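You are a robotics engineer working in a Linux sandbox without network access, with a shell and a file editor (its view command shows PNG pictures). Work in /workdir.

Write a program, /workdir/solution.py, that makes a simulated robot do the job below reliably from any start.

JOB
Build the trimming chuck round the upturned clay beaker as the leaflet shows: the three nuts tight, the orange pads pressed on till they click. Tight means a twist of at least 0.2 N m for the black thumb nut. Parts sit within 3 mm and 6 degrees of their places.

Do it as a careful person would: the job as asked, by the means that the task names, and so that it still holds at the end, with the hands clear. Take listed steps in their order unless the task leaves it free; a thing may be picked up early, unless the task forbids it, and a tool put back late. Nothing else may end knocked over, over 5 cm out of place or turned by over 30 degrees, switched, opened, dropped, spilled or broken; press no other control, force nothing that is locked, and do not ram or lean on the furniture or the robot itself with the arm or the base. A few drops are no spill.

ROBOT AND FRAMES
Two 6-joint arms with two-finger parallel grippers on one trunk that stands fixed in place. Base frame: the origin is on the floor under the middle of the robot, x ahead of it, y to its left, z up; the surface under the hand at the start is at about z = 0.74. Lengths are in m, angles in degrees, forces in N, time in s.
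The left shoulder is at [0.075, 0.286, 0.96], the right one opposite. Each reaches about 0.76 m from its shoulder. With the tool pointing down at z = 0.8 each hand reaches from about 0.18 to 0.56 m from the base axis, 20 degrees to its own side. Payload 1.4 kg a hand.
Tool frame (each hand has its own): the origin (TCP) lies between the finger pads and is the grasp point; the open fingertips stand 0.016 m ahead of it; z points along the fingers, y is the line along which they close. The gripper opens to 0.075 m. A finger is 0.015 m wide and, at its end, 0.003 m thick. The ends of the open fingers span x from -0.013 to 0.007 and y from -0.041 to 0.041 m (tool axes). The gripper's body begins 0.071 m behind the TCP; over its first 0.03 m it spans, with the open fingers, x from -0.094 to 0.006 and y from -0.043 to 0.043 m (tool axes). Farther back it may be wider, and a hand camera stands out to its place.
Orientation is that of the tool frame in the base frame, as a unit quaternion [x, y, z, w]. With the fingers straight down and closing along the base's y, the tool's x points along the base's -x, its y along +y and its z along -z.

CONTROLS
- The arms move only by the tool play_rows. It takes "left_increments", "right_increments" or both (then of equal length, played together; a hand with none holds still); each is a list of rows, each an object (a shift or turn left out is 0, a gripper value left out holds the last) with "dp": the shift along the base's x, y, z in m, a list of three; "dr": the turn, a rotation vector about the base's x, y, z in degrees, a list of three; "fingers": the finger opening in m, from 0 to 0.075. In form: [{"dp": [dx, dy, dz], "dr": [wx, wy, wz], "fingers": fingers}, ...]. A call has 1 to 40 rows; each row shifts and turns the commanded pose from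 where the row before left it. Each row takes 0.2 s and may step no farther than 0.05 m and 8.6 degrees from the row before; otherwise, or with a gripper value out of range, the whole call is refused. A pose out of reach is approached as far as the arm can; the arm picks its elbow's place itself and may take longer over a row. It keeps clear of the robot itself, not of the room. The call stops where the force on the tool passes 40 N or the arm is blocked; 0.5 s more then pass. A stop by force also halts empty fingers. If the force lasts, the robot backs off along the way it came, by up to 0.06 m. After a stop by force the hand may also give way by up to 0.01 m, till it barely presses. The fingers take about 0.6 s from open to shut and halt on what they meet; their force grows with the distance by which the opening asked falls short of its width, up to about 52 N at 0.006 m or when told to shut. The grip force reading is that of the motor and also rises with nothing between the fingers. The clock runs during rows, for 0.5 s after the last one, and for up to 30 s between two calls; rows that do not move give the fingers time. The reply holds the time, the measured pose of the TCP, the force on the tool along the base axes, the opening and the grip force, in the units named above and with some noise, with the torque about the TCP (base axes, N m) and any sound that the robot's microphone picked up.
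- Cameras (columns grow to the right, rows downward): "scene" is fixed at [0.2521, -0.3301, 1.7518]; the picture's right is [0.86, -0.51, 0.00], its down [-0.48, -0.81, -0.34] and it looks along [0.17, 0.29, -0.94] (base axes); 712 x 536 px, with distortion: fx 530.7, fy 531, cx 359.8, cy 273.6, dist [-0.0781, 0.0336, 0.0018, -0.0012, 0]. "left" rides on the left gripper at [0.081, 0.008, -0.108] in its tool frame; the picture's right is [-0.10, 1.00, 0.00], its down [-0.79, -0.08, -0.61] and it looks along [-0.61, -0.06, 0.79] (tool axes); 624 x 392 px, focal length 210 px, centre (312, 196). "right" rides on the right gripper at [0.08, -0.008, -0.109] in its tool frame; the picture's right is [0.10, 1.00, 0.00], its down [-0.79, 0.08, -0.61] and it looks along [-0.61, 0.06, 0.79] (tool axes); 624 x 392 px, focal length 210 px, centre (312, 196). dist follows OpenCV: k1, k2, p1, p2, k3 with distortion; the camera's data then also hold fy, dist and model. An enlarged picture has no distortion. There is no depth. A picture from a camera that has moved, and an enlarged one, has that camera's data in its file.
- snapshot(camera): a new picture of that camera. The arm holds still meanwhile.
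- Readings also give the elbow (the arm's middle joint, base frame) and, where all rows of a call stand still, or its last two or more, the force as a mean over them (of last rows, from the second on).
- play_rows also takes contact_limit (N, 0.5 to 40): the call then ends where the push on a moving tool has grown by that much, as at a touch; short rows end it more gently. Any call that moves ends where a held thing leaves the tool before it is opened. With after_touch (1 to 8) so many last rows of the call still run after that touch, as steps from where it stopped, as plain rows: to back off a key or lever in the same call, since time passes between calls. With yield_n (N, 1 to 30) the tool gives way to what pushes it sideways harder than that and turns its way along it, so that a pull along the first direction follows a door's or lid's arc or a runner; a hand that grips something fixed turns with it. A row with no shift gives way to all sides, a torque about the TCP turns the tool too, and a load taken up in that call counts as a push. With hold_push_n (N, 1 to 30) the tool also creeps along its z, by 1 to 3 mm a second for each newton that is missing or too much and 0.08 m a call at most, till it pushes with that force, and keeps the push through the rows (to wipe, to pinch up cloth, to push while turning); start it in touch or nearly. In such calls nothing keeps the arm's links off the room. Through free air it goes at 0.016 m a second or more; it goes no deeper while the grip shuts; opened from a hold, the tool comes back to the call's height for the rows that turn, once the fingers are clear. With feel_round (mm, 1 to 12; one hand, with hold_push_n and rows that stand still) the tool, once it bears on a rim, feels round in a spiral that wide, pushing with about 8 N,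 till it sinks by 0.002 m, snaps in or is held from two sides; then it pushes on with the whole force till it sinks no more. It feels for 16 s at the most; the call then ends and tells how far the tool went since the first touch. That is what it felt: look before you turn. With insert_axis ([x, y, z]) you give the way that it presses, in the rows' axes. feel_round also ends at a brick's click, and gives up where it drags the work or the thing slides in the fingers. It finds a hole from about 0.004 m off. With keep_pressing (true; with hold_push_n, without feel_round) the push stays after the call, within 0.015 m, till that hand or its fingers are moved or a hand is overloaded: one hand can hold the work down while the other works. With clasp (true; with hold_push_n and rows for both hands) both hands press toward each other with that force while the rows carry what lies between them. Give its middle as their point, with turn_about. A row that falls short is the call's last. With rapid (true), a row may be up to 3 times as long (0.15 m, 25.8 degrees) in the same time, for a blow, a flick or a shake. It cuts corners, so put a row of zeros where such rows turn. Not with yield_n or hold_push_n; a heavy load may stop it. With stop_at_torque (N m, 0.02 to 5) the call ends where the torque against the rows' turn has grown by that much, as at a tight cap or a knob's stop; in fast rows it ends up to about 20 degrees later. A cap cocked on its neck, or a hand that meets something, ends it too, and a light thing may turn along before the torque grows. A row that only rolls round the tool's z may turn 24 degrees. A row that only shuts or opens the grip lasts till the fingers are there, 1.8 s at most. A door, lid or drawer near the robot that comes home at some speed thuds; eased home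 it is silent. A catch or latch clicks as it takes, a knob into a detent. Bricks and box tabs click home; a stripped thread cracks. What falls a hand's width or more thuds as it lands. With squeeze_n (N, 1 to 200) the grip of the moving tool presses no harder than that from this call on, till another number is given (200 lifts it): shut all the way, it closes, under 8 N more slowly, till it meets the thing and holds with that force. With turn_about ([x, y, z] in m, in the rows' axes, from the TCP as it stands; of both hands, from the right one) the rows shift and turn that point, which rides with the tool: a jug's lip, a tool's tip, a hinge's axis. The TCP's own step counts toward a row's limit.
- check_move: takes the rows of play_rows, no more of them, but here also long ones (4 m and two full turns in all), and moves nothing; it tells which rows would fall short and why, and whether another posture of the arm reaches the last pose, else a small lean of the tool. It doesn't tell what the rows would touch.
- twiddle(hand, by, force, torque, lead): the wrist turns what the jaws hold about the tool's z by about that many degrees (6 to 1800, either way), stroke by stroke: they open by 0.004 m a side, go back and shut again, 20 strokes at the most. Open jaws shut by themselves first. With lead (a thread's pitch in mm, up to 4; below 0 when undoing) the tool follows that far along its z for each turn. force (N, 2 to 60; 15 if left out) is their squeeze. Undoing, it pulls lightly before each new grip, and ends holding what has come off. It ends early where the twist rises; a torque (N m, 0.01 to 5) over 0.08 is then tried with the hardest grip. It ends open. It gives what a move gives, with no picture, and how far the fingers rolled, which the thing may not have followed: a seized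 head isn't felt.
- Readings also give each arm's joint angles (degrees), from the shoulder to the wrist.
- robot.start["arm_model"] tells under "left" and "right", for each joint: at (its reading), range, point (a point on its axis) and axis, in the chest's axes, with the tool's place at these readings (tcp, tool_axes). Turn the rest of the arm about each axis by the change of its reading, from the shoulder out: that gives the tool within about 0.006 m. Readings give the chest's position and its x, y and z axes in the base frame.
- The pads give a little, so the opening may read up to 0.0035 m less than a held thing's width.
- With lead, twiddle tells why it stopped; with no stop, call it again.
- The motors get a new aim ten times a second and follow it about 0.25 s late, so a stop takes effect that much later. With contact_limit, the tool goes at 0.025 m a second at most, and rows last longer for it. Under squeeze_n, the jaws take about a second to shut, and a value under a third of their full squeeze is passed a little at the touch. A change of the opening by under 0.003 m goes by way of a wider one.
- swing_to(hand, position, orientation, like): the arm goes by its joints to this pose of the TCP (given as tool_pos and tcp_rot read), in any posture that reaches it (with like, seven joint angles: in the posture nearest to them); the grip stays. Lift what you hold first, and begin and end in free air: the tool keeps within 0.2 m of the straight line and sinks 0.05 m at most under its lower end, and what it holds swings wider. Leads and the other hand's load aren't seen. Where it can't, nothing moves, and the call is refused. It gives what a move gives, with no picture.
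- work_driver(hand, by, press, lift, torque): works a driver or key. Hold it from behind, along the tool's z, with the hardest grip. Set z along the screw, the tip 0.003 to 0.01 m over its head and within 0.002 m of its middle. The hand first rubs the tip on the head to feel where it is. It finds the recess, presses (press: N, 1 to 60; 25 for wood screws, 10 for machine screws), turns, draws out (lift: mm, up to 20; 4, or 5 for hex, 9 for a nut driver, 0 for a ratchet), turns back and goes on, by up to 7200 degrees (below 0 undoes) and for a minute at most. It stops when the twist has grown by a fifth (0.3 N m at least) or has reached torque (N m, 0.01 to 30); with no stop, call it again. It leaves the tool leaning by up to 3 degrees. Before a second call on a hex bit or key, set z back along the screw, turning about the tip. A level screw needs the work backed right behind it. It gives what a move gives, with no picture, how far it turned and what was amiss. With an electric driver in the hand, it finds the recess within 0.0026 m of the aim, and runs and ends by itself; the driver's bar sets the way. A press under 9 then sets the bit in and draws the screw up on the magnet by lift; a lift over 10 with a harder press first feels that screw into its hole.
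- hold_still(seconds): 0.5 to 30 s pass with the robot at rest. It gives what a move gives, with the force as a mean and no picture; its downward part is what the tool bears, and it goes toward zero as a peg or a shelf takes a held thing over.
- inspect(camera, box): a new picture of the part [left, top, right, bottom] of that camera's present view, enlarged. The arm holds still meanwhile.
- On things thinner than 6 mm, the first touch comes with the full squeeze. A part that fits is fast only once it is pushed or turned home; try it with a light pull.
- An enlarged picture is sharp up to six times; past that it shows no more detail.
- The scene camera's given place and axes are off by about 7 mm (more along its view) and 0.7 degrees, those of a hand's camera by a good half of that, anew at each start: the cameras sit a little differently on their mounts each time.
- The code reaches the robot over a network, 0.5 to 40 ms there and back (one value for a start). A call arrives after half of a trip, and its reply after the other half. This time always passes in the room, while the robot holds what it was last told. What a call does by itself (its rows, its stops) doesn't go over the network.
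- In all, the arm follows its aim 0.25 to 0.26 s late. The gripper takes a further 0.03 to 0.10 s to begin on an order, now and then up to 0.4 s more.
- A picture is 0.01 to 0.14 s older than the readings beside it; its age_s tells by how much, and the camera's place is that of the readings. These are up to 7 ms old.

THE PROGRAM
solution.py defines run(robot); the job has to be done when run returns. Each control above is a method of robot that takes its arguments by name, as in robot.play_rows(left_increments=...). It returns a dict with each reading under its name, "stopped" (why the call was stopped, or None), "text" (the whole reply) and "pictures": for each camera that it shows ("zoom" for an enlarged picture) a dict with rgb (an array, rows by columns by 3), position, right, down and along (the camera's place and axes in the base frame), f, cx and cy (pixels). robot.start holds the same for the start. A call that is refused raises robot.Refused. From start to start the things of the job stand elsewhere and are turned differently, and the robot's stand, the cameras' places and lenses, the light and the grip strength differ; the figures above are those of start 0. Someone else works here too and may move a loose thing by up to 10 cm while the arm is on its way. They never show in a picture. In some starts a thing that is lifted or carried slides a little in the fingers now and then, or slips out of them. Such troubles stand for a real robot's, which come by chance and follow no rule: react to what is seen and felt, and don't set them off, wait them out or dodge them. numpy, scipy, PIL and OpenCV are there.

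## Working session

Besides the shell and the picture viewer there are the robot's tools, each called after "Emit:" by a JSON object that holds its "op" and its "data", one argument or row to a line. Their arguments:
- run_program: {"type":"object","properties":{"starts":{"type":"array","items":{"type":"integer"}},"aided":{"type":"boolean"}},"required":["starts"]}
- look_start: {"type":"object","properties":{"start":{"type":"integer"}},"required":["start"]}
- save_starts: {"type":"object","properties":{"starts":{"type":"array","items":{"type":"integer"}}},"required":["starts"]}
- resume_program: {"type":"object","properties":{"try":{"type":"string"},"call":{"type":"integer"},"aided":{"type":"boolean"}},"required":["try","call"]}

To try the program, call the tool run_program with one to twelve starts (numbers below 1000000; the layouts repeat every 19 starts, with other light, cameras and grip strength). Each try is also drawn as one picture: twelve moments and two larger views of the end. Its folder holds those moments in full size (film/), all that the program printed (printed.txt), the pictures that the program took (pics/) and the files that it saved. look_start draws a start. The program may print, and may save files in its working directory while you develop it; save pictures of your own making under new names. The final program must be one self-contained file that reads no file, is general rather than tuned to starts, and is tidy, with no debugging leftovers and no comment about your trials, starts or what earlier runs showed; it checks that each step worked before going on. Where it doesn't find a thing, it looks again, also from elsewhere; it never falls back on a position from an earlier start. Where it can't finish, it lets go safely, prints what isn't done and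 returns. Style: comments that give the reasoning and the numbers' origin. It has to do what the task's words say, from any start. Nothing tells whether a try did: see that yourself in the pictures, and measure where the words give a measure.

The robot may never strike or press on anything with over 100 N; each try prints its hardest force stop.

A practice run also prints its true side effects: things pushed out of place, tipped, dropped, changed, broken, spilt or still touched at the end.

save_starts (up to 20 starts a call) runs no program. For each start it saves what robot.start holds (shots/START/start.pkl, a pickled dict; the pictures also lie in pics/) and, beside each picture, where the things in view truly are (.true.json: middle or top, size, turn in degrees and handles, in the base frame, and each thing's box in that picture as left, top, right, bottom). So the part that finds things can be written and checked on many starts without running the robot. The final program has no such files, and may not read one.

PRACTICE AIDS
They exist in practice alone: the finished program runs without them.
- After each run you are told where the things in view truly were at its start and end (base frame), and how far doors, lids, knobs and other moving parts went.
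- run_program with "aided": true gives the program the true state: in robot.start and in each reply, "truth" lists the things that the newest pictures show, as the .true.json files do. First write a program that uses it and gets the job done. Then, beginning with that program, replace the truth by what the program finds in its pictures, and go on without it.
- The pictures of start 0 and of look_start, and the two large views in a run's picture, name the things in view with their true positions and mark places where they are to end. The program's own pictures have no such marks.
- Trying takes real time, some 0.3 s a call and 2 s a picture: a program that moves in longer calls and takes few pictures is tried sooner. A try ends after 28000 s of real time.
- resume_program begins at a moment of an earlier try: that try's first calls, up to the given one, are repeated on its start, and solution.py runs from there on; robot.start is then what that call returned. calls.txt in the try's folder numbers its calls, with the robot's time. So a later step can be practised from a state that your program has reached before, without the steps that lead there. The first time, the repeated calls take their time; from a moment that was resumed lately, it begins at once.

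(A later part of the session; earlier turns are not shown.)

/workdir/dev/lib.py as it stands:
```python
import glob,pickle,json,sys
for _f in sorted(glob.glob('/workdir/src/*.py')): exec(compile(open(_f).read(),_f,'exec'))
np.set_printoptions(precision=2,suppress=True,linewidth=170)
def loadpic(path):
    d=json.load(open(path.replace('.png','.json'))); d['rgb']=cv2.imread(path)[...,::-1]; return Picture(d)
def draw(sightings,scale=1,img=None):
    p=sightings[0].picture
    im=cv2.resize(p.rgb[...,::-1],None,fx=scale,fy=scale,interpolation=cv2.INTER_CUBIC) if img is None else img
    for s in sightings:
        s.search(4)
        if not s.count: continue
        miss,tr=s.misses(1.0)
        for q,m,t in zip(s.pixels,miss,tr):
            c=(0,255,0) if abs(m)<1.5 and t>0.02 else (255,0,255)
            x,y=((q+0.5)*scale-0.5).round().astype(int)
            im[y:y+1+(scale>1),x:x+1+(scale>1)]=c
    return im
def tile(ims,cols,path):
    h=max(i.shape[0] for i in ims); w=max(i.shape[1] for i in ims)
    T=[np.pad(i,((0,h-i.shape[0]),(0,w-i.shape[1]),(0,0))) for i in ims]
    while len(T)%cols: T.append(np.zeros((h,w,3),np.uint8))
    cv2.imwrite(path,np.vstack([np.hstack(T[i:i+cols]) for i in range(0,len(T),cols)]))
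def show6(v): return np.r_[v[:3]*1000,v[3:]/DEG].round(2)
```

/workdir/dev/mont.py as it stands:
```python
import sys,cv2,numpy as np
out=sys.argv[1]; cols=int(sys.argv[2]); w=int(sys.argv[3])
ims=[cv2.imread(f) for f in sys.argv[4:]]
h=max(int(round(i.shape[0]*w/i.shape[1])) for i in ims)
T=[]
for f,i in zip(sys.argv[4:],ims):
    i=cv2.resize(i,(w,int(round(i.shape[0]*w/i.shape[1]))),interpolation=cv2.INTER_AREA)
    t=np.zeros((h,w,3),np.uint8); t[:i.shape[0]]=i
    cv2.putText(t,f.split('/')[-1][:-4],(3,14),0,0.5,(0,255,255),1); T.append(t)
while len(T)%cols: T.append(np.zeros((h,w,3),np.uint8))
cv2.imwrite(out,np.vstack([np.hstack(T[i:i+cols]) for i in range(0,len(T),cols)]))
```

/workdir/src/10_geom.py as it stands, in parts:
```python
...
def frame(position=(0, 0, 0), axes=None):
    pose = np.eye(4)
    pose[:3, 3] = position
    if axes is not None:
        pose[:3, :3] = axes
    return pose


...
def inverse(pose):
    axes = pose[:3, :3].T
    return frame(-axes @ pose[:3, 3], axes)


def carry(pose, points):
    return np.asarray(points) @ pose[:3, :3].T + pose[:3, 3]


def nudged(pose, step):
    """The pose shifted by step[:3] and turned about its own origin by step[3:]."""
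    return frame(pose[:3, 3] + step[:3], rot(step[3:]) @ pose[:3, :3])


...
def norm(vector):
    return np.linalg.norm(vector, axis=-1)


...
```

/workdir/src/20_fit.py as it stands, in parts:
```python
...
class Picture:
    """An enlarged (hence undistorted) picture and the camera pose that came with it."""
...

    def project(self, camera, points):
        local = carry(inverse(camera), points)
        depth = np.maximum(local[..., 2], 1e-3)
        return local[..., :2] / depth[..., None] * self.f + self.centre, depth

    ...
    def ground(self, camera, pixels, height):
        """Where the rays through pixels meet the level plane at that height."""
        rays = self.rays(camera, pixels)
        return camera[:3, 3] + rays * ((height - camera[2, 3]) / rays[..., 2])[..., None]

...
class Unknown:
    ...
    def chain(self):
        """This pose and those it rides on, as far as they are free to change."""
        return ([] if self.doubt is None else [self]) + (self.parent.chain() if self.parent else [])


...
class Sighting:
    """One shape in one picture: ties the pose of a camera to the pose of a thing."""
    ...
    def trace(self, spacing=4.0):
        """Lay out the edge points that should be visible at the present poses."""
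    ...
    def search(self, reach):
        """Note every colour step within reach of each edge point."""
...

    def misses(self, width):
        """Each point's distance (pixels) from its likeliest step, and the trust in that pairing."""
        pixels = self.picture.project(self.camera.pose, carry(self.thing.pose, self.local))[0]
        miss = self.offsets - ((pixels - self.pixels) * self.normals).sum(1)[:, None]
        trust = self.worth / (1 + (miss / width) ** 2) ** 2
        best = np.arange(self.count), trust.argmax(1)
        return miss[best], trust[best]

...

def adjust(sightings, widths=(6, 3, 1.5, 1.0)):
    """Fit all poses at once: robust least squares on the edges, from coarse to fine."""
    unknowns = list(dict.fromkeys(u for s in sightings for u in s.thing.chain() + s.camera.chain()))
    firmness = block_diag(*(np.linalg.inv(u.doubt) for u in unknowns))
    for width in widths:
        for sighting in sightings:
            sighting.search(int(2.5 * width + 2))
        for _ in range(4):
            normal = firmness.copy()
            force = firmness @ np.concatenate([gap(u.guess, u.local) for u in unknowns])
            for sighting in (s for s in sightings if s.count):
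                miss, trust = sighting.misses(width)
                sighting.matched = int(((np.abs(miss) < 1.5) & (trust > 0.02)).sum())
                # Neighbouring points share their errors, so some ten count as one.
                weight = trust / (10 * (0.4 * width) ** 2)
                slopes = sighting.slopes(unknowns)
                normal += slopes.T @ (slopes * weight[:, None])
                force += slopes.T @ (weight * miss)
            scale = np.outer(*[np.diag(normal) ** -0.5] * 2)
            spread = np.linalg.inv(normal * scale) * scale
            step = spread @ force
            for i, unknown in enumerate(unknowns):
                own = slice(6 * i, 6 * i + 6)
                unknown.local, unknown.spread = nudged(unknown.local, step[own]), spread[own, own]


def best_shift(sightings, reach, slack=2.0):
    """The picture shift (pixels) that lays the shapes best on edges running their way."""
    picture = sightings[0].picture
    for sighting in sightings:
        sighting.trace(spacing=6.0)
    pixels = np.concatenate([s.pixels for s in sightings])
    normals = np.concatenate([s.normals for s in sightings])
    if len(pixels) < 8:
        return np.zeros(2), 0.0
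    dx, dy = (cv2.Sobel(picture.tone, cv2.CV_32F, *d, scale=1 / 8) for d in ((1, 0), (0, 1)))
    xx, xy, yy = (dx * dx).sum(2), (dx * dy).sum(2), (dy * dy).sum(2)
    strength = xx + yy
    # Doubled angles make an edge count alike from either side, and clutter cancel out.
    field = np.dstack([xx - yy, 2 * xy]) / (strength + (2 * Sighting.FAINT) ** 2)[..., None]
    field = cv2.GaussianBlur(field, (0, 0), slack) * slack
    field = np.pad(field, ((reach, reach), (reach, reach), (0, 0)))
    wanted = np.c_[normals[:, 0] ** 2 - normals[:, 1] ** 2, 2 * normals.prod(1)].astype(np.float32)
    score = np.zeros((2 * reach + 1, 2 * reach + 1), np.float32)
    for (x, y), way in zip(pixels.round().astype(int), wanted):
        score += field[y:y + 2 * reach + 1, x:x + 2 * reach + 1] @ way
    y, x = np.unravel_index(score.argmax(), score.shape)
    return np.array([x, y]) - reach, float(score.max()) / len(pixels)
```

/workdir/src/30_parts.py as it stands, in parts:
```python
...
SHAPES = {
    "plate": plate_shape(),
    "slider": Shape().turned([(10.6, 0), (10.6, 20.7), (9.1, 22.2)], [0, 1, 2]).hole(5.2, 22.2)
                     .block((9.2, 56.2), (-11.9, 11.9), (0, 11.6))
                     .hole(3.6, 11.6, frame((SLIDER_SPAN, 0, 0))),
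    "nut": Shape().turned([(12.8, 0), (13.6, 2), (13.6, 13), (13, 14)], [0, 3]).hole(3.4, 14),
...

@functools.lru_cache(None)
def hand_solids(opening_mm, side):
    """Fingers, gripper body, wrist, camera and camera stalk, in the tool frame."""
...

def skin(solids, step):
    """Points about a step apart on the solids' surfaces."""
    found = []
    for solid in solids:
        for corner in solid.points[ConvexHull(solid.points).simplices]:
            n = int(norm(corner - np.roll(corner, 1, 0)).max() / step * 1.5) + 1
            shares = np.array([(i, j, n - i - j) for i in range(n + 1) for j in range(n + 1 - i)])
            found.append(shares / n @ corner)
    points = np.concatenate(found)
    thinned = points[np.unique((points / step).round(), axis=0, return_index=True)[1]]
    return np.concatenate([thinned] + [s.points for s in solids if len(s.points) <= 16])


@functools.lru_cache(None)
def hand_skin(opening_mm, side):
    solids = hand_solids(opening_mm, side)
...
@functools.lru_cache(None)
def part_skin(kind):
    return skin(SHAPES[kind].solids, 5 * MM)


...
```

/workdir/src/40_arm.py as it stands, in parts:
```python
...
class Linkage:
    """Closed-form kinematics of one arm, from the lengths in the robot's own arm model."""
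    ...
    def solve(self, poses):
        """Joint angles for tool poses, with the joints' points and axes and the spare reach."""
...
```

View /workdir/start0/pics/000_scene.png

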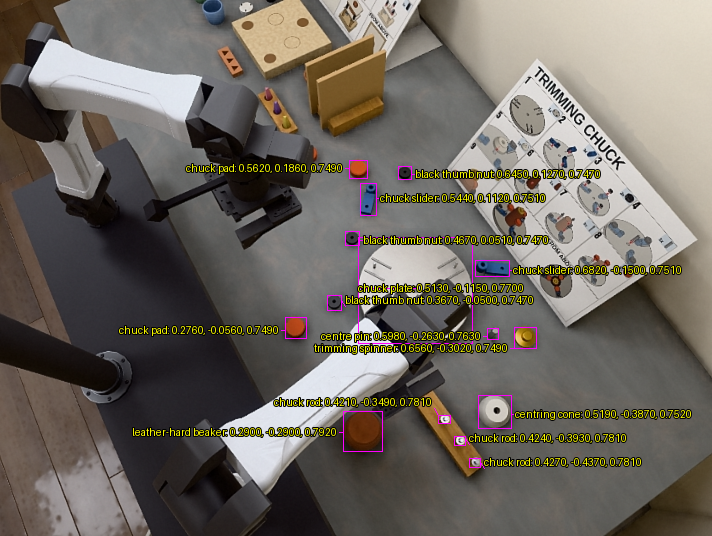

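```bash
cd /workdir; cat dev/m4.py dev/m5.py; ls runs/008_start0 runs/008_start0/pics tmp; cat shots/0/pics/000_scene.true.json | head -c 3000; cat solution.py
```

```text
from dims import *
def toolpose(r,h): return frame(r[h+'_tool_pos'],Rotation.from_quat(r[h+'_tcp_rot']).as_matrix())
Z=[16,12,4,-4,-12,-20,-28,-36,-44]
def finger_edges(d,w):
    s=Shape()
    for sg in(-1,1):
        A=[(d['a%d'%i],sg*(w/2+d['g']),z) for i,z in enumerate(Z[:7])]
        B=[(d['x'],sg*(w/2+d['t%d'%i]),z) for i,z in enumerate(Z)]
        for L in (A,B): s.lines+=[np.array([a,b])*MM for a,b in zip(L,L[1:])]
        s.lines.append(np.array([A[0],(d['x']-2,sg*(w/2+d['g']),16)])*MM)
    return s
dims=dict(x=6.5,g=0)
for i,z in enumerate(Z): dims['a%d'%i]=-7-(16-z)*0.85; dims['t%d'%i]=np.interp(-z,[-16,4,44],[2.5,5,17])
log=pickle.load(open('../runs/008_start0/log.pkl','rb'))
F=[l for l in log if l[0]=='fingers']
W=sorted({round(l[3][l[1]+'_gripper_width']*1000,1) for l in F}); print(W)
def make(d): return {w:finger_edges(d,w) for w in W}
cams={}; S=[]; tool=Unknown(np.eye(4))
for tag,h,d,r in F:
    w=round(r[h+'_gripper_width']*1000,1)
    p=Picture(d); m=inverse(toolpose(r,h))@p.given; print(h,w,m[:3,3]*1000)
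    if w<30: continue
    if h not in cams: cams[h]=Unknown(m,0.003,0.2*DEG)
    s=Sighting(p,cams[h],make(dims)[w],tool); s.kind=w; s.h=h; S.append(s)
    if w>70: c=cams[h]; c.pose=shifted(c.pose,np.array([-5,4,4.5] if h=='right' else [-4.2,-1.4,-3])*MM)
adjust(S,(10,6))
dims=fitdims(make,dims,S,['a%d'%i for i in range(7)]+['t%d'%i for i in range(9)],widths=(10,6,4,3,2,1.5,1,1),prior=3)
for h,c in cams.items(): print(h,show6(gap(c.pose,c.guess)),show6(np.diag(c.spread)**.5))
print([round(s.share,2) for s in S])
tile([draw([s]) for s in S],2,'../tmp/b.png')
O=[]
for i in range(19):
  st=pickle.load(open(f'../shots/{i}/start.pkl','rb'))
  for h in('left','right'):
    p=Picture(st['pictures'][h]); c=Unknown(inverse(toolpose(st,h))@p.given,0.003,0.2*DEG)
    s=Sighting(p,c,finger_edges(dims,75),tool); sf,sc=best_shift([s],14,1.5); c.pose=shifted(c.pose,-c.pose[:3,:2]@sf*0.135/p.f); adjust([s],(3,2,1,1)); O.append(np.r_[show6(gap(c.pose,c.guess)),s.share])
O=np.array(O); print(O.mean(0),O.std(0),O[:2],O[:,6].min())
from dims import *
def toolpose(r,h): return frame(r[h+'_tool_pos'],Rotation.from_quat(r[h+'_tcp_rot']).as_matrix())
def hand_solids(w,mount):
    out=[]
    prof=[(16,-5,2.6),(-12,-26,7.7),(-44,-58,21),(-58,-94,25),(-73,-94,25)]
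    for sg in(-1,1):
        for a,b in zip(prof,prof[1:]):
            out.append(Convex(np.array([(x,sg*(w/2+y),z) for z,far,t in (a,b) for x in (6.5,far) for y in (0,t)])*MM))
    out.append(Convex(corners((-94,6),(-46,46),(-97,-71))*MM))
    out.append(Convex(np.r_[ring(.03,-.09,8),ring(.03,-.2,8)]+[-.044,0,0]))
    out.append(Convex(carry(mount,corners((-14,14),(-14,14),(-29,-1))*MM)))
    out.append(Convex(corners((-20,85),(-8,8),(-135,-120))*MM))
    return out
log=pickle.load(open('../runs/008_start0/log.pkl','rb'))
H=[l for l in log if l[0]=='hand']; F=[l for l in log if l[0]=='fingers']
mount=inverse(toolpose(F[0][3],'right'))@Picture(F[0][2]).given; mount=shifted(mount,np.array([-4.7,3.5,4])*MM)
ims=[]
for l in (H[0],H[1],H[2],H[3],H[4],H[5]):
    p=Picture(l[2]); T=toolpose(l[3],'right'); im=(255*(p.rgb[...,::-1]/255.)**0.5).astype(np.uint8).copy()
    cam=nudged(p.given,np.array([0,1,10,1,1.4,.5])*([MM]*3+[DEG]*3))
    for s in hand_solids(l[3]['right_gripper_width']*1000,mount):
        px=p.project(cam,carry(T,s.points))[0]; cv2.polylines(im,[cv2.convexHull(px.round().astype(np.int32))],True,(0,200,0),1)
    ims.append(im)
tile(ims,2,'../tmp/b.png')
runs/008_start0:
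calls.txt
film
film.png
log.pkl
pics
printed.txt
solution.py

runs/008_start0/pics:
000_left.json
000_left.png
000_right.json
000_right.png
000_scene.json
000_scene.png
007_zoom.json
007_zoom.png
010_zoom.json
010_zoom.png
014_zoom.json
014_zoom.png
017_zoom.json
017_zoom.png
021_zoom.json
021_zoom.png
024_zoom.json
024_zoom.png
030_zoom.json
030_zoom.png
031_zoom.json
031_zoom.png
035_zoom.json
035_zoom.png
036_zoom.json
036_zoom.png
039_zoom.json
039_zoom.png
040_zoom.json
040_zoom.png
043_zoom.json
043_zoom.png
044_zoom.json
044_zoom.png
048_zoom.json
048_zoom.png
049_zoom.json
049_zoom.png
052_zoom.json
052_zoom.png
053_zoom.json
053_zoom.png
056_zoom.json
056_zoom.png
057_zoom.json
057_zoom.png
061_zoom.json
061_zoom.png
062_zoom.json
062_zoom.png
065_zoom.json
065_zoom.png
066_zoom.json
066_zoom.png
069_zoom.json
069_zoom.png
070_zoom.json
070_zoom.png
078_zoom.json
078_zoom.png
079_zoom.json
079_zoom.png

tmp:
b.png
leaf.png
m0.png
m1.png
m2.png
m3.png
m4.png
poses.pkl
{"time_s": 0.0, "things": [{"name": "chuck plate", "centre": [0.513, -0.115, 0.77], "size": [0.224, 0.224, 0.06], "yaw": -90.0, "tilt": 0, "foot_top_z": [0.74, 0.8], "box": [358, 237, 472, 343]}, {"name": "centre pin", "centre": [0.598, -0.263, 0.763], "size": [0.012, 0.012, 0.046], "yaw": 0.0, "tilt": 0, "foot_top_z": [0.74, 0.786], "box": [487, 328, 498, 339]}, {"name": "centring cone", "centre": [0.519, -0.387, 0.752], "size": [0.059, 0.059, 0.024], "yaw": 78.0, "tilt": 0, "foot_top_z": [0.74, 0.764], "box": [478, 395, 511, 428]}, {"name": "leather-hard beaker", "centre": [0.29, -0.29, 0.792], "size": [0.071, 0.071, 0.105], "yaw": 79.0, "tilt": 0, "foot_top_z": [0.74, 0.845], "box": [343, 411, 382, 451]}, {"name": "trimming spinner", "centre": [0.656, -0.302, 0.749], "size": [0.042, 0.042, 0.019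], "yaw": 128.0, "tilt": 0, "foot_top_z": [0.74, 0.759], "box": [514, 327, 536, 348]}, {"name": "chuck slider", "centre": [0.682, -0.15, 0.751], "size": [0.066, 0.024, 0.022], "yaw": -37.0, "tilt": 0, "foot_top_z": [0.74, 0.762], "box": [475, 260, 509, 276]}, {"name": "chuck rod", "centre": [0.421, -0.349, 0.781], "size": [0.015, 0.015, 0.072], "yaw": -86.0, "tilt": 0, "foot_top_z": [0.745, 0.817], "box": [438, 415, 450, 423]}, {"name": "chuck slider", "centre": [0.544, 0.112, 0.751], "size": [0.066, 0.024, 0.022], "yaw": -133.0, "tilt": 0, "foot_top_z": [0.74, 0.762], "box": [360, 183, 376, 215]}, {"name": "chuck rod", "centre": [0.424, -0.393, 0.781], "size": [0.015, 0.015, 0.072], "yaw": -86.0, "tilt": 0, "foot_top_z": [0.745, 0.817], "box": [454, 436, 465, 445]}, {"name": "chuck slider", "centre": [0.379, 0.211, 0.751], "size": [0.066, 0.024, 0.022], "yaw": 5.0, "tilt": 0, "foot_top_z": [0.74, 0.762]}, {"name": "chuck rod", "centre": [0.427, -0.437, 0.781], "size": [0.015, 0.015, 0.072], "yaw": -86.0, "tilt": 0, "foot_top_z": [0.745, 0.817], "box": [469, 458, 480, 467]}, {"name": "black thumb nut", "centre": [0.467, 0.051, 0.747], "size": [0.027, 0.027, 0.014], "yaw": 68.0, "tilt": 0, "foot_top_z": [0.74, 0.754], "box": [345, 231, 359, 245]}, {"name": "chuck pad", "centre": [0.562, 0.186, 0.749], "size": [0.038, 0.038, 0.018], "yaw": -111.0, "tilt": 0, "foot_top_z": [0.74, 0.758], "box": [349, 160, 367, 178]}, {"name": "black thumb nut", "centre": [0.645, 0.127, 0.747], "size": [0.027, 0.027, 0.014], "yaw": -64.0, "tilt": 0, "foot_top_z": [0.74, 0.754], "box": [398, 166, 411, 179]}, {"name": "chuck pad", "centre": [0.276, -0.056, 0.749], "size": [0.038, 0.038, 0.018], "yaw": -100.0, "tilt": 0, "foot_top_z": [0.74, 0.758], "box": [285, 317, 306, 338]}, {"name": "black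 thumb nut", "centre": [0.367, -0.05, 0.747], "size": [0.027, 0.027, 0.014], "yaw": 24.0, "tilt": 0, "foot_top_z": [0.74, 0.754], "box": [327, 295, 341, 310]}]}import sys; sys.path.insert(0,'/workdir/dev')
from x import *
def run(robot):
    x=X(robot); go=x.go
    log=[]
    def shot(cam,box,r,tag):
        s=robot.inspect(camera=cam,box=box)
        p=s['pictures']['zoom']
        log.append((tag,cam,p,{k:v for k,v in r.items() if k not in('pictures','text')}))
    go('right',[0.35,-0.2,0.97],ori(10,10))
    r=go('left',[0.35,0.20,0.97],ori(-30,20))
    r=go('left',[0.36,0.07,0.99],ori(-80,62))
    for a,b,w in ((10,0,0.075),(100,0,0.075),(100,0,0.0),(10,0,0.0),(-35,0,0.075),(-80,0,0.075)):
        r=go('right',[0.38,-0.12,0.91],ori(a,b),w)
        r=go('right',[0.38,-0.12,0.91],ori(a,b),w)
        shot('left',[180,100,444,266],r,'hand')
    r=go('right',[0.38,-0.12,0.95],ori(10,20),0.075)
    r=go('left',[0.35,0.25,0.97],ori(-30,20))
    for h,p,a in (('right',[0.45,-0.2,0.97],-20),('left',[0.40,0.15,0.97],-20)):
      for w in (0.075,0.055,0.035,0.015,0.0):
        r=go(h,p,ori(a,55),w)
        r=go(h,p,ori(a,55),w)
        shot(h,[225,140,399,250],r,'fingers')
        shot(h,[100,130,524,392],r,'fingersw')
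    r=go('left',[0.35,0.25,0.97],ori(-30,20),0.075)
    rows=[{'dp':[0.1,0,0]},{'dp':[0.1,0,0]},{'dp':[0.1,0,0]},{'dp':[0.1,0,0]}]
    r=robot.check_move(right_increments=rows); print(r)
    r=robot.check_move(right_increments=[{'dp':[-0.01,0,0]}]); print(r)
    # does the camera housing touch the table?
    go('right',[0.62,-0.50,0.93],ori(-18,60),0.075)
    go('right',[0.68,-0.50,0.82],ori(-18,60),0.075)
    r=go('right',[0.68,-0.50,0.755],contact_limit=6,step=0.005)
    print(r['text'])
    shot('right',[0,0,624,392],r,'low')
    shot('scene',[400,380,620,536],r,'low')
    go('right',[0.68,-0.50,0.82],ori(-18,60),0.075)
    pickle.dump(log,open('log.pkl','wb'))
```

View /workdir/tmp/leaf.png

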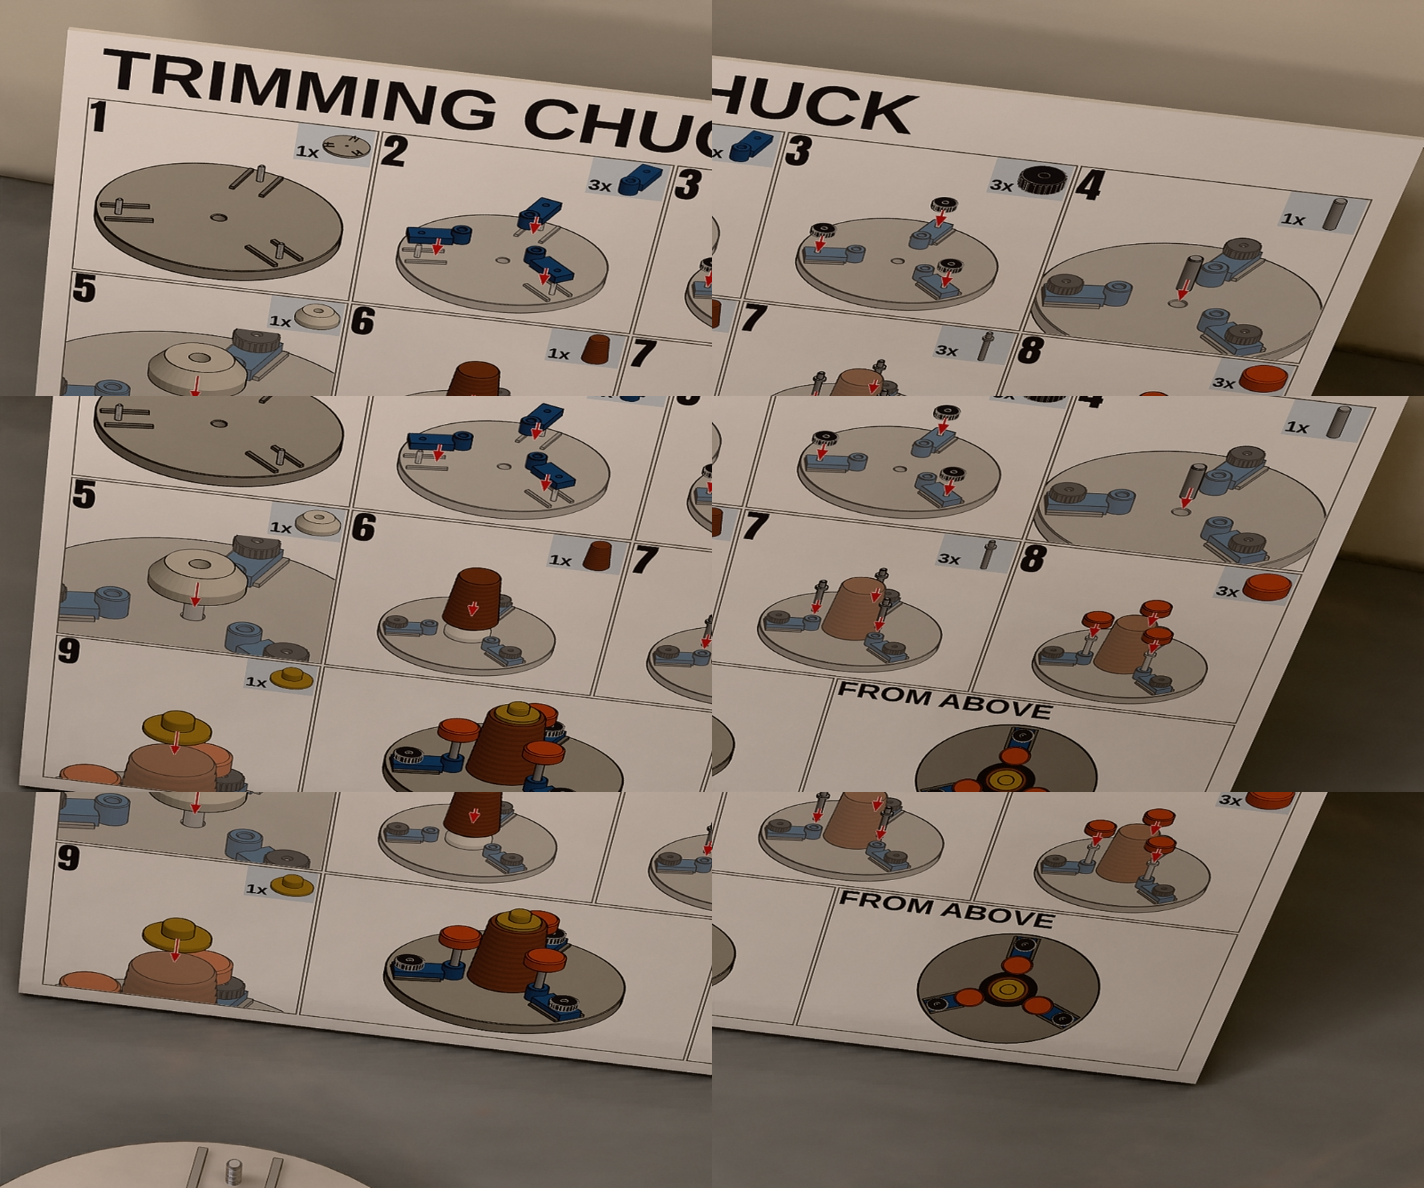

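```bash
cd /workdir; python -c "
import json,glob
for i in range(19):
    t=json.load(open(f'shots/{i}/pics/000_scene.true.json'))['things']
    print(i,' '.join(f\"{x['name'].split()[-1][:4]}({x['centre'][0]*100:.0f},{x['centre'][1]*100:.0f}\"+(f\",{x['yaw']:.0f})\" if x['name'].split()[-1] in('plate','slider') else ')') for x in sorted(t,key=lambda x:x['name'])))
"; cat runs/008_start0/calls.txt | head -20
```

```text
0 nut(47,5) nut(64,13) nut(37,-5) pin(60,-26) cone(52,-39) pad(56,19) pad(28,-6) plat(51,-12,-90) rod(42,-35) rod(42,-39) rod(43,-44) slid(68,-15,-37) slid(54,11,-133) slid(38,21,5) beak(29,-29) spin(66,-30)
1 nut(68,6) nut(39,-8) nut(45,12) pin(55,-29) cone(39,-30) pad(73,-21) pad(32,16) plat(57,-10,-89) rod(48,-32) rod(48,-36) rod(48,-41) slid(36,0,71) slid(64,16,60) slid(48,23,116) beak(46,-53) spin(74,-33)
2 nut(30,-12) nut(30,23) nut(28,-1) pin(46,-28) cone(39,-13) pad(43,19) pad(54,24) plat(58,-12,-85) rod(36,-30) rod(36,-35) rod(37,-39) slid(39,5,-25) slid(71,23,-21) slid(40,13,-2) beak(53,-45) spin(55,-36)
3 nut(38,-25) nut(32,-2) nut(61,8) pin(40,-16) cone(65,-34) pad(53,18) pad(38,-9) plat(57,-11,-87) rod(49,-31) rod(51,-35) rod(52,-39) slid(27,-4,-79) slid(66,11,-89) slid(29,6,145) beak(28,-36) spin(62,-44)
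4 nut(45,12) nut(60,-0) nut(42,3) pin(26,-39) cone(59,-43) pad(59,18) pad(40,24) plat(44,-16,-175) rod(44,-37) rod(44,-42) rod(44,-46) slid(33,2,161) slid(69,-7,-79) slid(62,7,49) beak(61,-54) spin(62,-21)
5 nut(67,-4) nut(37,-2) nut(56,12) pin(48,-38) cone(54,-28) pad(62,13) pad(61,22) plat(51,-12,-90) rod(38,-35) rod(36,-39) rod(33,-42) slid(48,6,-107) slid(40,18,-179) slid(28,-4,143) beak(59,-40) spin(32,-14)
6 nut(33,4) nut(40,-9) nut(56,3) pin(54,-35) cone(41,-18) pad(64,2) pad(68,17) plat(58,-16,4) rod(30,-24) rod(29,-28) rod(28,-33) slid(35,12,89) slid(57,11,116) slid(28,-7,-4) beak(40,-42) spin(50,-59)
7 nut(33,-8) nut(31,-18) nut(59,15) pin(35,-30) cone(42,-59) pad(62,7) pad(66,16) plat(51,-16,-90) rod(48,-43) rod(47,-47) rod(45,-51) slid(49,12,92) slid(68,-27,-78) slid(45,3,141) beak(33,-42) spin(67,-39)
8 nut(66,-24) nut(50,22) nut(29,8) pin(59,-42) cone(52,-39) pad(53,6) pad(57,14) plat(50,-14,-90) rod(42,-36) rod(42,-40) rod(41,-45) slid(71,11,-122) slid(32,-7,36) slid(43,11,-21) beak(65,-34) spin(31,-30)
9 nut(40,14) nut(39,21) nut(70,8) pin(55,-32) cone(66,-38) pad(62,0) pad(67,-15) plat(50,-17,-96) rod(40,-38) rod(39,-42) rod(38,-47) slid(41,7,-10) slid(32,-19,-106) slid(53,10,152) beak(54,-47) spin(52,-56)
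10 nut(62,24) nut(17,55) nut(55,57) pin(62,5) cone(78,24) pad(29,32) pad(33,46) plat(49,35,-43) rod(45,12) rod(49,10) rod(53,8) slid(8,49,159) slid(35,60,121) slid(40,50,162) beak(68,14) spin(68,41)
11 nut(31,-5) nut(48,1) nut(38,2) pin(39,-33) cone(32,-48) pad(54,17) pad(61,10) plat(53,-16,-93) rod(46,-38) rod(45,-43) rod(44,-47) slid(31,-13,-133) slid(51,10,101) slid(30,5,157) beak(58,-54) spin(30,-27)
12 nut(56,-30) nut(43,-4) nut(37,26) pin(76,-36) cone(64,-31) pad(43,5) pad(63,7) plat(59,-11,-94) rod(38,-25) rod(36,-28) rod(34,-32) slid(68,24,-179) slid(32,2,74) slid(35,18,112) beak(42,-45) spin(64,-48)
13 nut(39,6) nut(44,3) nut(56,15) pin(52,-34) cone(32,-16) pad(36,-6) pad(67,6) plat(57,-12,-89) rod(48,-32) rod(48,-36) rod(48,-41) slid(27,7,-86) slid(65,18,53) slid(41,15,137) beak(72,-38) spin(36,-43)
14 nut(36,-7) nut(67,4) nut(34,16) pin(58,-26) cone(52,-31) pad(71,15) pad(49,7) plat(54,-11,-91) rod(37,-25) rod(37,-29) rod(37,-34) slid(49,16,-178) slid(42,3,-1) slid(28,7,-170) beak(54,-41) spin(65,-28)
15 nut(30,-2) nut(42,5) nut(76,17) pin(62,-44) cone(55,-39) pad(32,-11) pad(67,-2) plat(51,-12,-90) rod(43,-31) rod(43,-35) rod(43,-39) slid(54,21,161) slid(57,12,37) slid(32,15,-45) beak(28,-20) spin(52,-30)
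16 nut(36,-28) nut(37,15) nut(44,1) pin(44,-19) cone(32,-54) pad(64,6) pad(35,-14) plat(58,-26,88) rod(42,-42) rod(42,-46) rod(42,-51) slid(52,2,-107) slid(45,-8,130) slid(23,-2,-30) beak(57,-49) spin(32,-44)
17 nut(59,18) nut(27,1) nut(54,8) pin(42,-14) cone(48,-49) pad(62,10) pad(62,1) plat(62,-15,90) rod(48,-26) rod(48,-31) rod(48,-35) slid(37,20,143) slid(69,2,-73) slid(42,1,-90) beak(31,-25) spin(70,-33)
18 nut(60,20) nut(36,17) nut(58,3) pin(30,-28) cone(75,-38) pad(51,10) pad(63,10) plat(57,-12,-87) rod(47,-34) rod(47,-38) rod(47,-42) slid(41,25,87) slid(34,7,53) slid(41,-18,-169) beak(49,-51) spin(74,-5)
1 0.9 s play_rows
2 2.7 s play_rows
3 5.0 s play_rows
4 6.3 s play_rows
5 7.0 s play_rows
6 7.0 s inspect
7 9.9 s play_rows
8 10.6 s play_rows
9 10.7 s inspect
10 11.8 s play_rows
11 12.5 s play_rows
12 12.5 s inspect
13 15.4 s play_rows
14 16.1 s play_rows
15 16.1 s inspect
16 17.9 s play_rows
17 18.6 s play_rows
18 18.6 s inspect
19 20.3 s play_rows
20 21.0 s play_rows
```

```bash
cd /workdir/dev; cat > t1.py <<'E'
from lib import *
def toolpose(r,h): return frame(r[h+'_tool_pos'],Rotation.from_quat(r[h+'_tcp_rot']).as_matrix())
log=pickle.load(open('../runs/008_start0/log.pkl','rb'))
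st=pickle.load(open('../shots/0/start.pkl','rb'))
for h in('left','right'):
    m0=inverse(toolpose(st,h))@Picture(st['pictures'][h]).given
    for tag,c,d,r in log:
        if c==h and tag.startswith('fingers'):
            p=Picture(d); print(h,tag,show6(gap(inverse(toolpose(r,h))@p.given,m0)),p.f,p.centre,p.size,r[h+'_tcp_rot'],d.get('age_s'))
print({k:v for k,v in st['pictures']['scene'].items() if k!='rgb'})
print({k:v for k,v in log[-1][2].items() if k!='rgb'})
print(log[0][3])
L=Linkage(st['arm_model']['right'],np.array(st['chest position'])); print(L.links,L.wrist,L.shoulder,L.limits/DEG)
E
python t1.py; python mont.py ../tmp/b.png 4 500 ../shots/{1,2,4,6,10,12,16,17}/pics/000_scene.png
```

```text
left fingers [-0.43  0.04 -0.3   0.23  0.03  0.  ] 749.0 [311.5 199.1] [624 392] [0.154, 0.874, -0.078, 0.454] 0.016
left fingersw [-0.43  0.04 -0.3   0.23  0.03  0.  ] 309.3 [311.5 103. ] [624 392] [0.154, 0.874, -0.078, 0.454] 0.026
left fingers [-0.22 -0.25 -0.42  0.17  0.04 -0.01] 749.0 [311.5 199.1] [624 392] [0.154, 0.874, -0.078, 0.454] 0.022
left fingersw [-0.22 -0.25 -0.42  0.17  0.04 -0.01] 309.3 [311.5 103. ] [624 392] [0.154, 0.874, -0.078, 0.454] 0.042
left fingers [-0.36 -0.21 -0.4   0.17  0.03 -0.01] 749.0 [311.5 199.1] [624 392] [0.154, 0.874, -0.078, 0.454] 0.049
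left fingersw [-0.36 -0.21 -0.4   0.17  0.03 -0.01] 309.3 [311.5 103. ] [624 392] [0.154, 0.874, -0.078, 0.454] 0.025
left fingers [-0.28 -0.21 -0.35  0.18  0.03 -0.  ] 749.0 [311.5 199.1] [624 392] [0.154, 0.874, -0.078, 0.454] 0.031
left fingersw [-0.28 -0.21 -0.35  0.18  0.03 -0.  ] 309.3 [311.5 103. ] [624 392] [0.154, 0.874, -0.078, 0.454] 0.018
left fingers [-0.22 -0.25 -0.42  0.18  0.02  0.  ] 749.0 [311.5 199.1] [624 392] [0.154, 0.874, -0.078, 0.454] 0.048
left fingersw [-0.22 -0.25 -0.42  0.18  0.02  0.  ] 309.3 [311.5 103. ] [624 392] [0.154, 0.874, -0.078, 0.454] 0.048
right fingers [-0.37  0.15  0.24  0.1   0.1   0.02] 749.0 [311.5 199.1] [624 392] [0.151, 0.874, -0.081, 0.455] 0.025
right fingersw [-0.37  0.15  0.24  0.1   0.1   0.02] 309.3 [311.5 103. ] [624 392] [0.151, 0.874, -0.081, 0.455] 0.035
right fingers [-0.39 -0.08  0.36  0.1   0.02 -0.09] 749.0 [311.5 199.1] [624 392] [0.152, 0.874, -0.081, 0.454] 0.041
right fingersw [-0.39 -0.08  0.36  0.1   0.02 -0.09] 309.3 [311.5 103. ] [624 392] [0.152, 0.874, -0.081, 0.454] 0.041
right fingers [-0.33  0.05  0.3   0.13  0.   -0.01] 749.0 [311.5 199.1] [624 392] [0.152, 0.874, -0.079, 0.455] 0.047
right fingersw [-0.33  0.05  0.3   0.13  0.   -0.01] 309.3 [311.5 103. ] [624 392] [0.152, 0.874, -0.079, 0.455] 0.034
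right fingers [-0.28  0.02  0.23  0.11 -0.   -0.01] 749.0 [311.5 199.1] [624 392] [0.152, 0.874, -0.079, 0.455] 0.04
right fingersw [-0.28  0.02  0.23  0.11 -0.   -0.01] 309.3 [311.5 103. ] [624 392] [0.152, 0.874, -0.079, 0.455] 0.05
right fingers [-0.28  0.02  0.23  0.1  -0.   -0.02] 749.0 [311.5 199.1] [624 392] [0.152, 0.874, -0.079, 0.455] 0.023
right fingersw [-0.28  0.02  0.23  0.1  -0.   -0.02] 309.3 [311.5 103. ] [624 392] [0.152, 0.874, -0.079, 0.455] 0.043
{'position': array([ 0.25, -0.33,  1.75]), 'right': array([ 0.86, -0.51,  0.  ]), 'down': array([-0.48, -0.81, -0.34]), 'along': array([ 0.17,  0.29, -0.94]), 'f': 530.7, 'cx': 359.8, 'cy': 273.6, 'fy': 531.0, 'dist': array([-0.08,  0.03,  0.  , -0.  ,  0.  ]), 'model': 'radial', 'age_s': 0.026}
{'position': array([ 0.25, -0.33,  1.75]), 'right': array([ 0.86, -0.51,  0.  ]), 'down': array([-0.48, -0.81, -0.34]), 'along': array([ 0.17,  0.29, -0.94]), 'f': 1654.4, 'cx': -126.0, 'cy': -317.8, 'age_s': 0.016}
{'stopped': None, 'time_s': 7.0, 'left_tool_pos': [0.3594, 0.0711, 0.9894], 'left_tcp_rot': [0.549, 0.659, -0.331, 0.393], 'left_ft_force': [-0.2, 0.7, 0.7], 'left_mean force': [0.21, 0.59, 0.67], 'left_ft_torque': [0.02, 0.05, 0.0], 'left_gripper_width': 0.075, 'left_grasp_force': 0.0, 'left_joint angles': [20.8, -4.1, 0.0, 122.3, 18.0, 40.9, -38.0], 'left_elbow': [0.0611, 0.2999, 1.223], 'right_tool_pos': [0.3811, -0.1192, 0.911], 'right_tcp_rot': [-0.091, 0.996, 0.001, 0.003], 'right_ft_force': [-3.6, -1.1, -0.4], 'right_mean force': [-3.26, -1.48, -1.0], 'right_ft_torque': [-0.02, -0.02, 0.04], 'right_gripper_width': 0.075, 'right_grasp_force': 0.1, 'right_joint angles': [27.4, 31.6, 0.0, 79.8, 68.2, 90.0, 17.0], 'right_elbow': [0.2, -0.227, 1.185], "right joints allow a turn about the tool's z of": [100.0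, -140.0], 'chest position': [-0.0, 0.0, 0.9601], 'chest axes': [[1.0, 0.0, 0.0], [0.0, 1.0, 0.0], [0.0, 0.0, 1.0]]}
[0.26 0.25 0.07] [-0.04 -0.   -0.17] [0.02 0.96] [[-148.  173.]
 [ -88.  118.]
 [   2.  175.]
 [ -88.   88.]
 [   2.  178.]
 [-118.  118.]]
```

View /workdir/tmp/b.png

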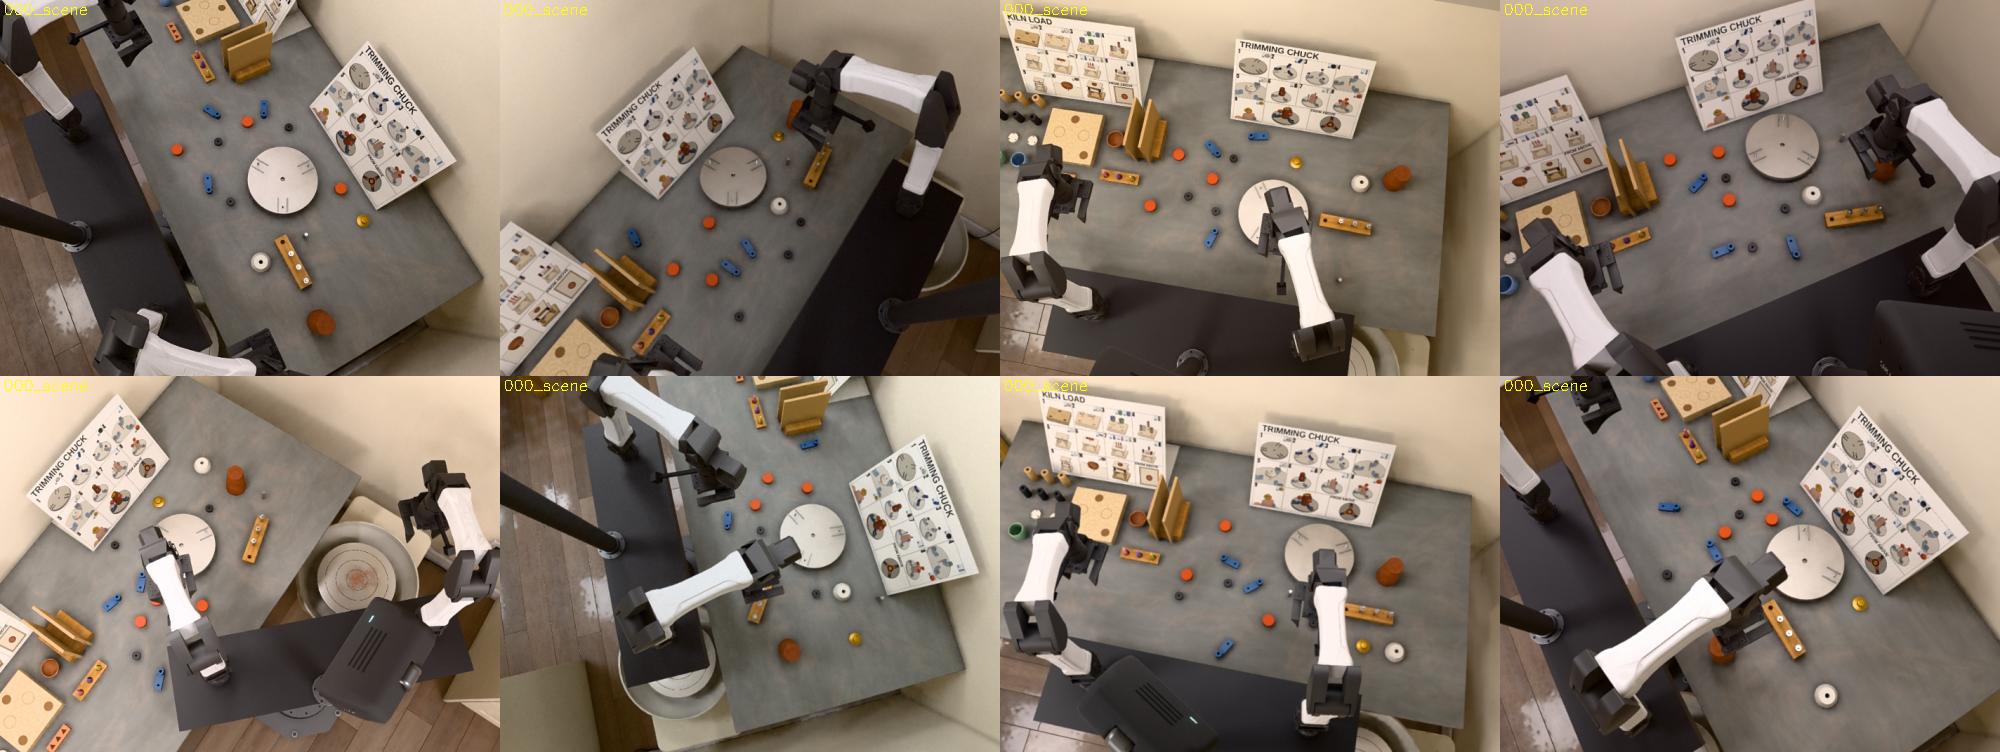

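```bash
cd /workdir; python - <<'E'
import re
p='src/30_parts.py'; s=open(p).read()
a=s.index('def skin(solids, step):'); b=s.index('@functools.lru_cache(None)\ndef hand_skin')
s=s[:a]+'''def skin(solids, step):
    """Points about a step apart on the solids' surfaces."""
    found = []
    for solid in solids:
        for corner in solid.points[ConvexHull(solid.points).simplices]:
            n = int(norm(corner - np.roll(corner, 1, 0)).max() / step * 1.5) + 1
            i, j = np.tril_indices(n + 1)
            found.append(np.c_[n - i, j, i - j] / n @ corner)
    points = np.concatenate(found)
    cells = (points / step).round() @ [1, 1e3, 1e6]
    thinned = points[np.unique(cells, return_index=True)[1]]
    return np.concatenate([thinned] + [s.points for s in solids if len(s.points) <= 16])


'''+s[b:]
s=s.replace('''def part_skin(kind):
    return skin(SHAPES[kind].solids, 5 * MM)''','''def part_skin(kind, step):
    return skin(SHAPES[kind].solids, step)''')
open(p,'w').write(s)
p='src/20_fit.py'; s=open(p).read()
a=s.index('def adjust('); b=s.index('def best_shift')
s=s[:a]+'''def solve(sightings, pairing):
    """One Gauss-Newton step for all poses; pairing gives a sighting's misses and their weights."""
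    unknowns = list(dict.fromkeys(u for s in sightings for u in s.thing.chain() + s.camera.chain()))
    normal = block_diag(*(np.linalg.inv(u.doubt) for u in unknowns))
    force = normal @ np.concatenate([gap(u.guess, u.local) for u in unknowns])
    for sighting in (s for s in sightings if s.count):
        miss, weight = pairing(sighting)
        slopes = sighting.slopes(unknowns)
        normal += slopes.T @ (slopes * weight[:, None])
        force += slopes.T @ (weight * miss)
    scale = np.outer(*[np.diag(normal) ** -0.5] * 2)
    spread = np.linalg.inv(normal * scale) * scale
    step = spread @ force
    for i, unknown in enumerate(unknowns):
        own = slice(6 * i, 6 * i + 6)
        unknown.local, unknown.spread = nudged(unknown.local, step[own]), spread[own, own]


def adjust(sightings, widths=(6, 3, 1.5, 1.0)):
    """Fit all poses at once: robust least squares on the edges, from coarse to fine."""
    def pairing(sighting):
        miss, trust = sighting.misses(width)
        sighting.matched = int(((np.abs(miss) < 1.5) & (trust > 0.02)).sum())
        # Neighbouring points share their errors, so some ten count as one.
        return miss, trust / (10 * (0.4 * width) ** 2)

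    for width in widths:
        for sighting in sightings:
            sighting.search(int(2.5 * width + 2))
        for _ in range(4):
            solve(sightings, pairing)


def align(sightings):
    """Bring each shape roughly onto its picture, searching as far as its doubt calls for."""
    def pairing(sighting):
        wanted = shifts.get(sighting)
        if wanted is None:
            return np.zeros(sighting.count), np.zeros(sighting.count)
        return sighting.normals @ wanted - sighting.moved(), np.full(sighting.count, 0.3 / sighting.count)

    shifts = {}
    for sighting in sightings:
        sighting.trace(spacing=6.0)
        if sighting.count >= 8:
            shift, score = best_shift([sighting], int(min(3 * sighting.blur() + 6, 200)))
            if score > 0.25:
                shifts[sighting] = shift
    for _ in range(2):
        solve(sightings, pairing)


'''+s[b:]
s=s.replace('''    def misses(self, width):
        """Each point's distance (pixels) from its likeliest step, and the trust in that pairing."""
        pixels = self.picture.project(self.camera.pose, carry(self.thing.pose, self.local))[0]
        miss = self.offsets - ((pixels - self.pixels) * self.normals).sum(1)[:, None]
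''','''    def moved(self):
        """How far each point has gone along its normal since it was traced."""
        pixels = self.picture.project(self.camera.pose, carry(self.thing.pose, self.local))[0]
        return ((pixels - self.pixels) * self.normals).sum(1)

    def blur(self):
        """The likely error (pixels) of the worst placed point."""
        unknowns = list(dict.fromkeys(self.thing.chain() + self.camera.chain()))
        slopes = self.slopes(unknowns)
        return np.sqrt(((slopes @ block_diag(*(u.spread for u in unknowns))) * slopes).sum(1).max())

    def misses(self, width):
        """Each point's distance (pixels) from its likeliest step, and the trust in that pairing."""
        miss = self.offsets - self.moved()[:, None]
''')
s=s.replace('''    dx, dy = (cv2.Sobel(picture.tone, cv2.CV_32F, *d, scale=1 / 8) for d in ((1, 0), (0, 1)))
    xx, xy, yy = (dx * dx).sum(2), (dx * dy).sum(2), (dy * dy).sum(2)
    strength = xx + yy
    # Doubled angles make an edge count alike from either side, and clutter cancel out.
    field = np.dstack([xx - yy, 2 * xy]) / (strength + (2 * Sighting.FAINT) ** 2)[..., None]
    field = cv2.GaussianBlur(field, (0, 0), slack) * slack
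''','''    field = cv2.GaussianBlur(picture.grain, (0, 0), slack) * slack
''')
s=s.replace('''    def project(self, camera, points):''','''    @functools.cached_property
    def grain(self):
        """Which way edges run; doubled angles count alike from either side and cancel clutter."""
        dx, dy = (cv2.Sobel(self.tone, cv2.CV_32F, *d, scale=1 / 8) for d in ((1, 0), (0, 1)))
        xx, xy, yy = (dx * dx).sum(2), (dx * dy).sum(2), (dy * dy).sum(2)
        return np.dstack([xx - yy, 2 * xy]) / (xx + yy + (2 * Sighting.FAINT) ** 2)[..., None]

    def project(self, camera, points):''')
open(p,'w').write(s)
E
cd dev; cat > t2.py <<'E'
from lib import *
# beam corners from scene pictures
for i,px in ((10,[(170,287),(178,355),(473,295),(460,250)]),(1,[(23,120),(88,89),(211,349)]),(12,[(65,47),(118,52),(211,289),(130,307)])):
    st=pickle.load(open(f'../shots/{i}/start.pkl','rb')); d=st['pictures']['scene']; p=Picture(d)
    px=np.array(px,float)*712/500
    K=np.array([[d['f'],0,d['cx']],[0,d['fy'],d['cy']],[0,0,1]])
    u=cv2.undistortPoints(px[:,None],K,np.array(d['dist']),P=K)[:,0]
    for z in (0.86,0.89): print(i,z,p.ground(p.given,u,z)[:,:2].round(3).tolist())
E
python t2.py
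```

```text
10 0.86 [[0.129, 0.424], [-0.063, 0.429], [-0.066, -0.443], [0.07, -0.446]]
10 0.89 [[0.125, 0.419], [-0.063, 0.424], [-0.066, -0.429], [0.067, -0.432]]
1 0.86 [[-0.079, 0.435], [0.144, 0.437], [0.151, -0.44]]
1 0.89 [[-0.067, 0.411], [0.149, 0.413], [0.156, -0.437]]
12 0.86 [[-0.129, 0.471], [0.045, 0.402], [0.177, -0.419], [-0.066, -0.412]]
12 0.89 [[-0.115, 0.446], [0.054, 0.379], [0.181, -0.416], [-0.053, -0.409]]
```

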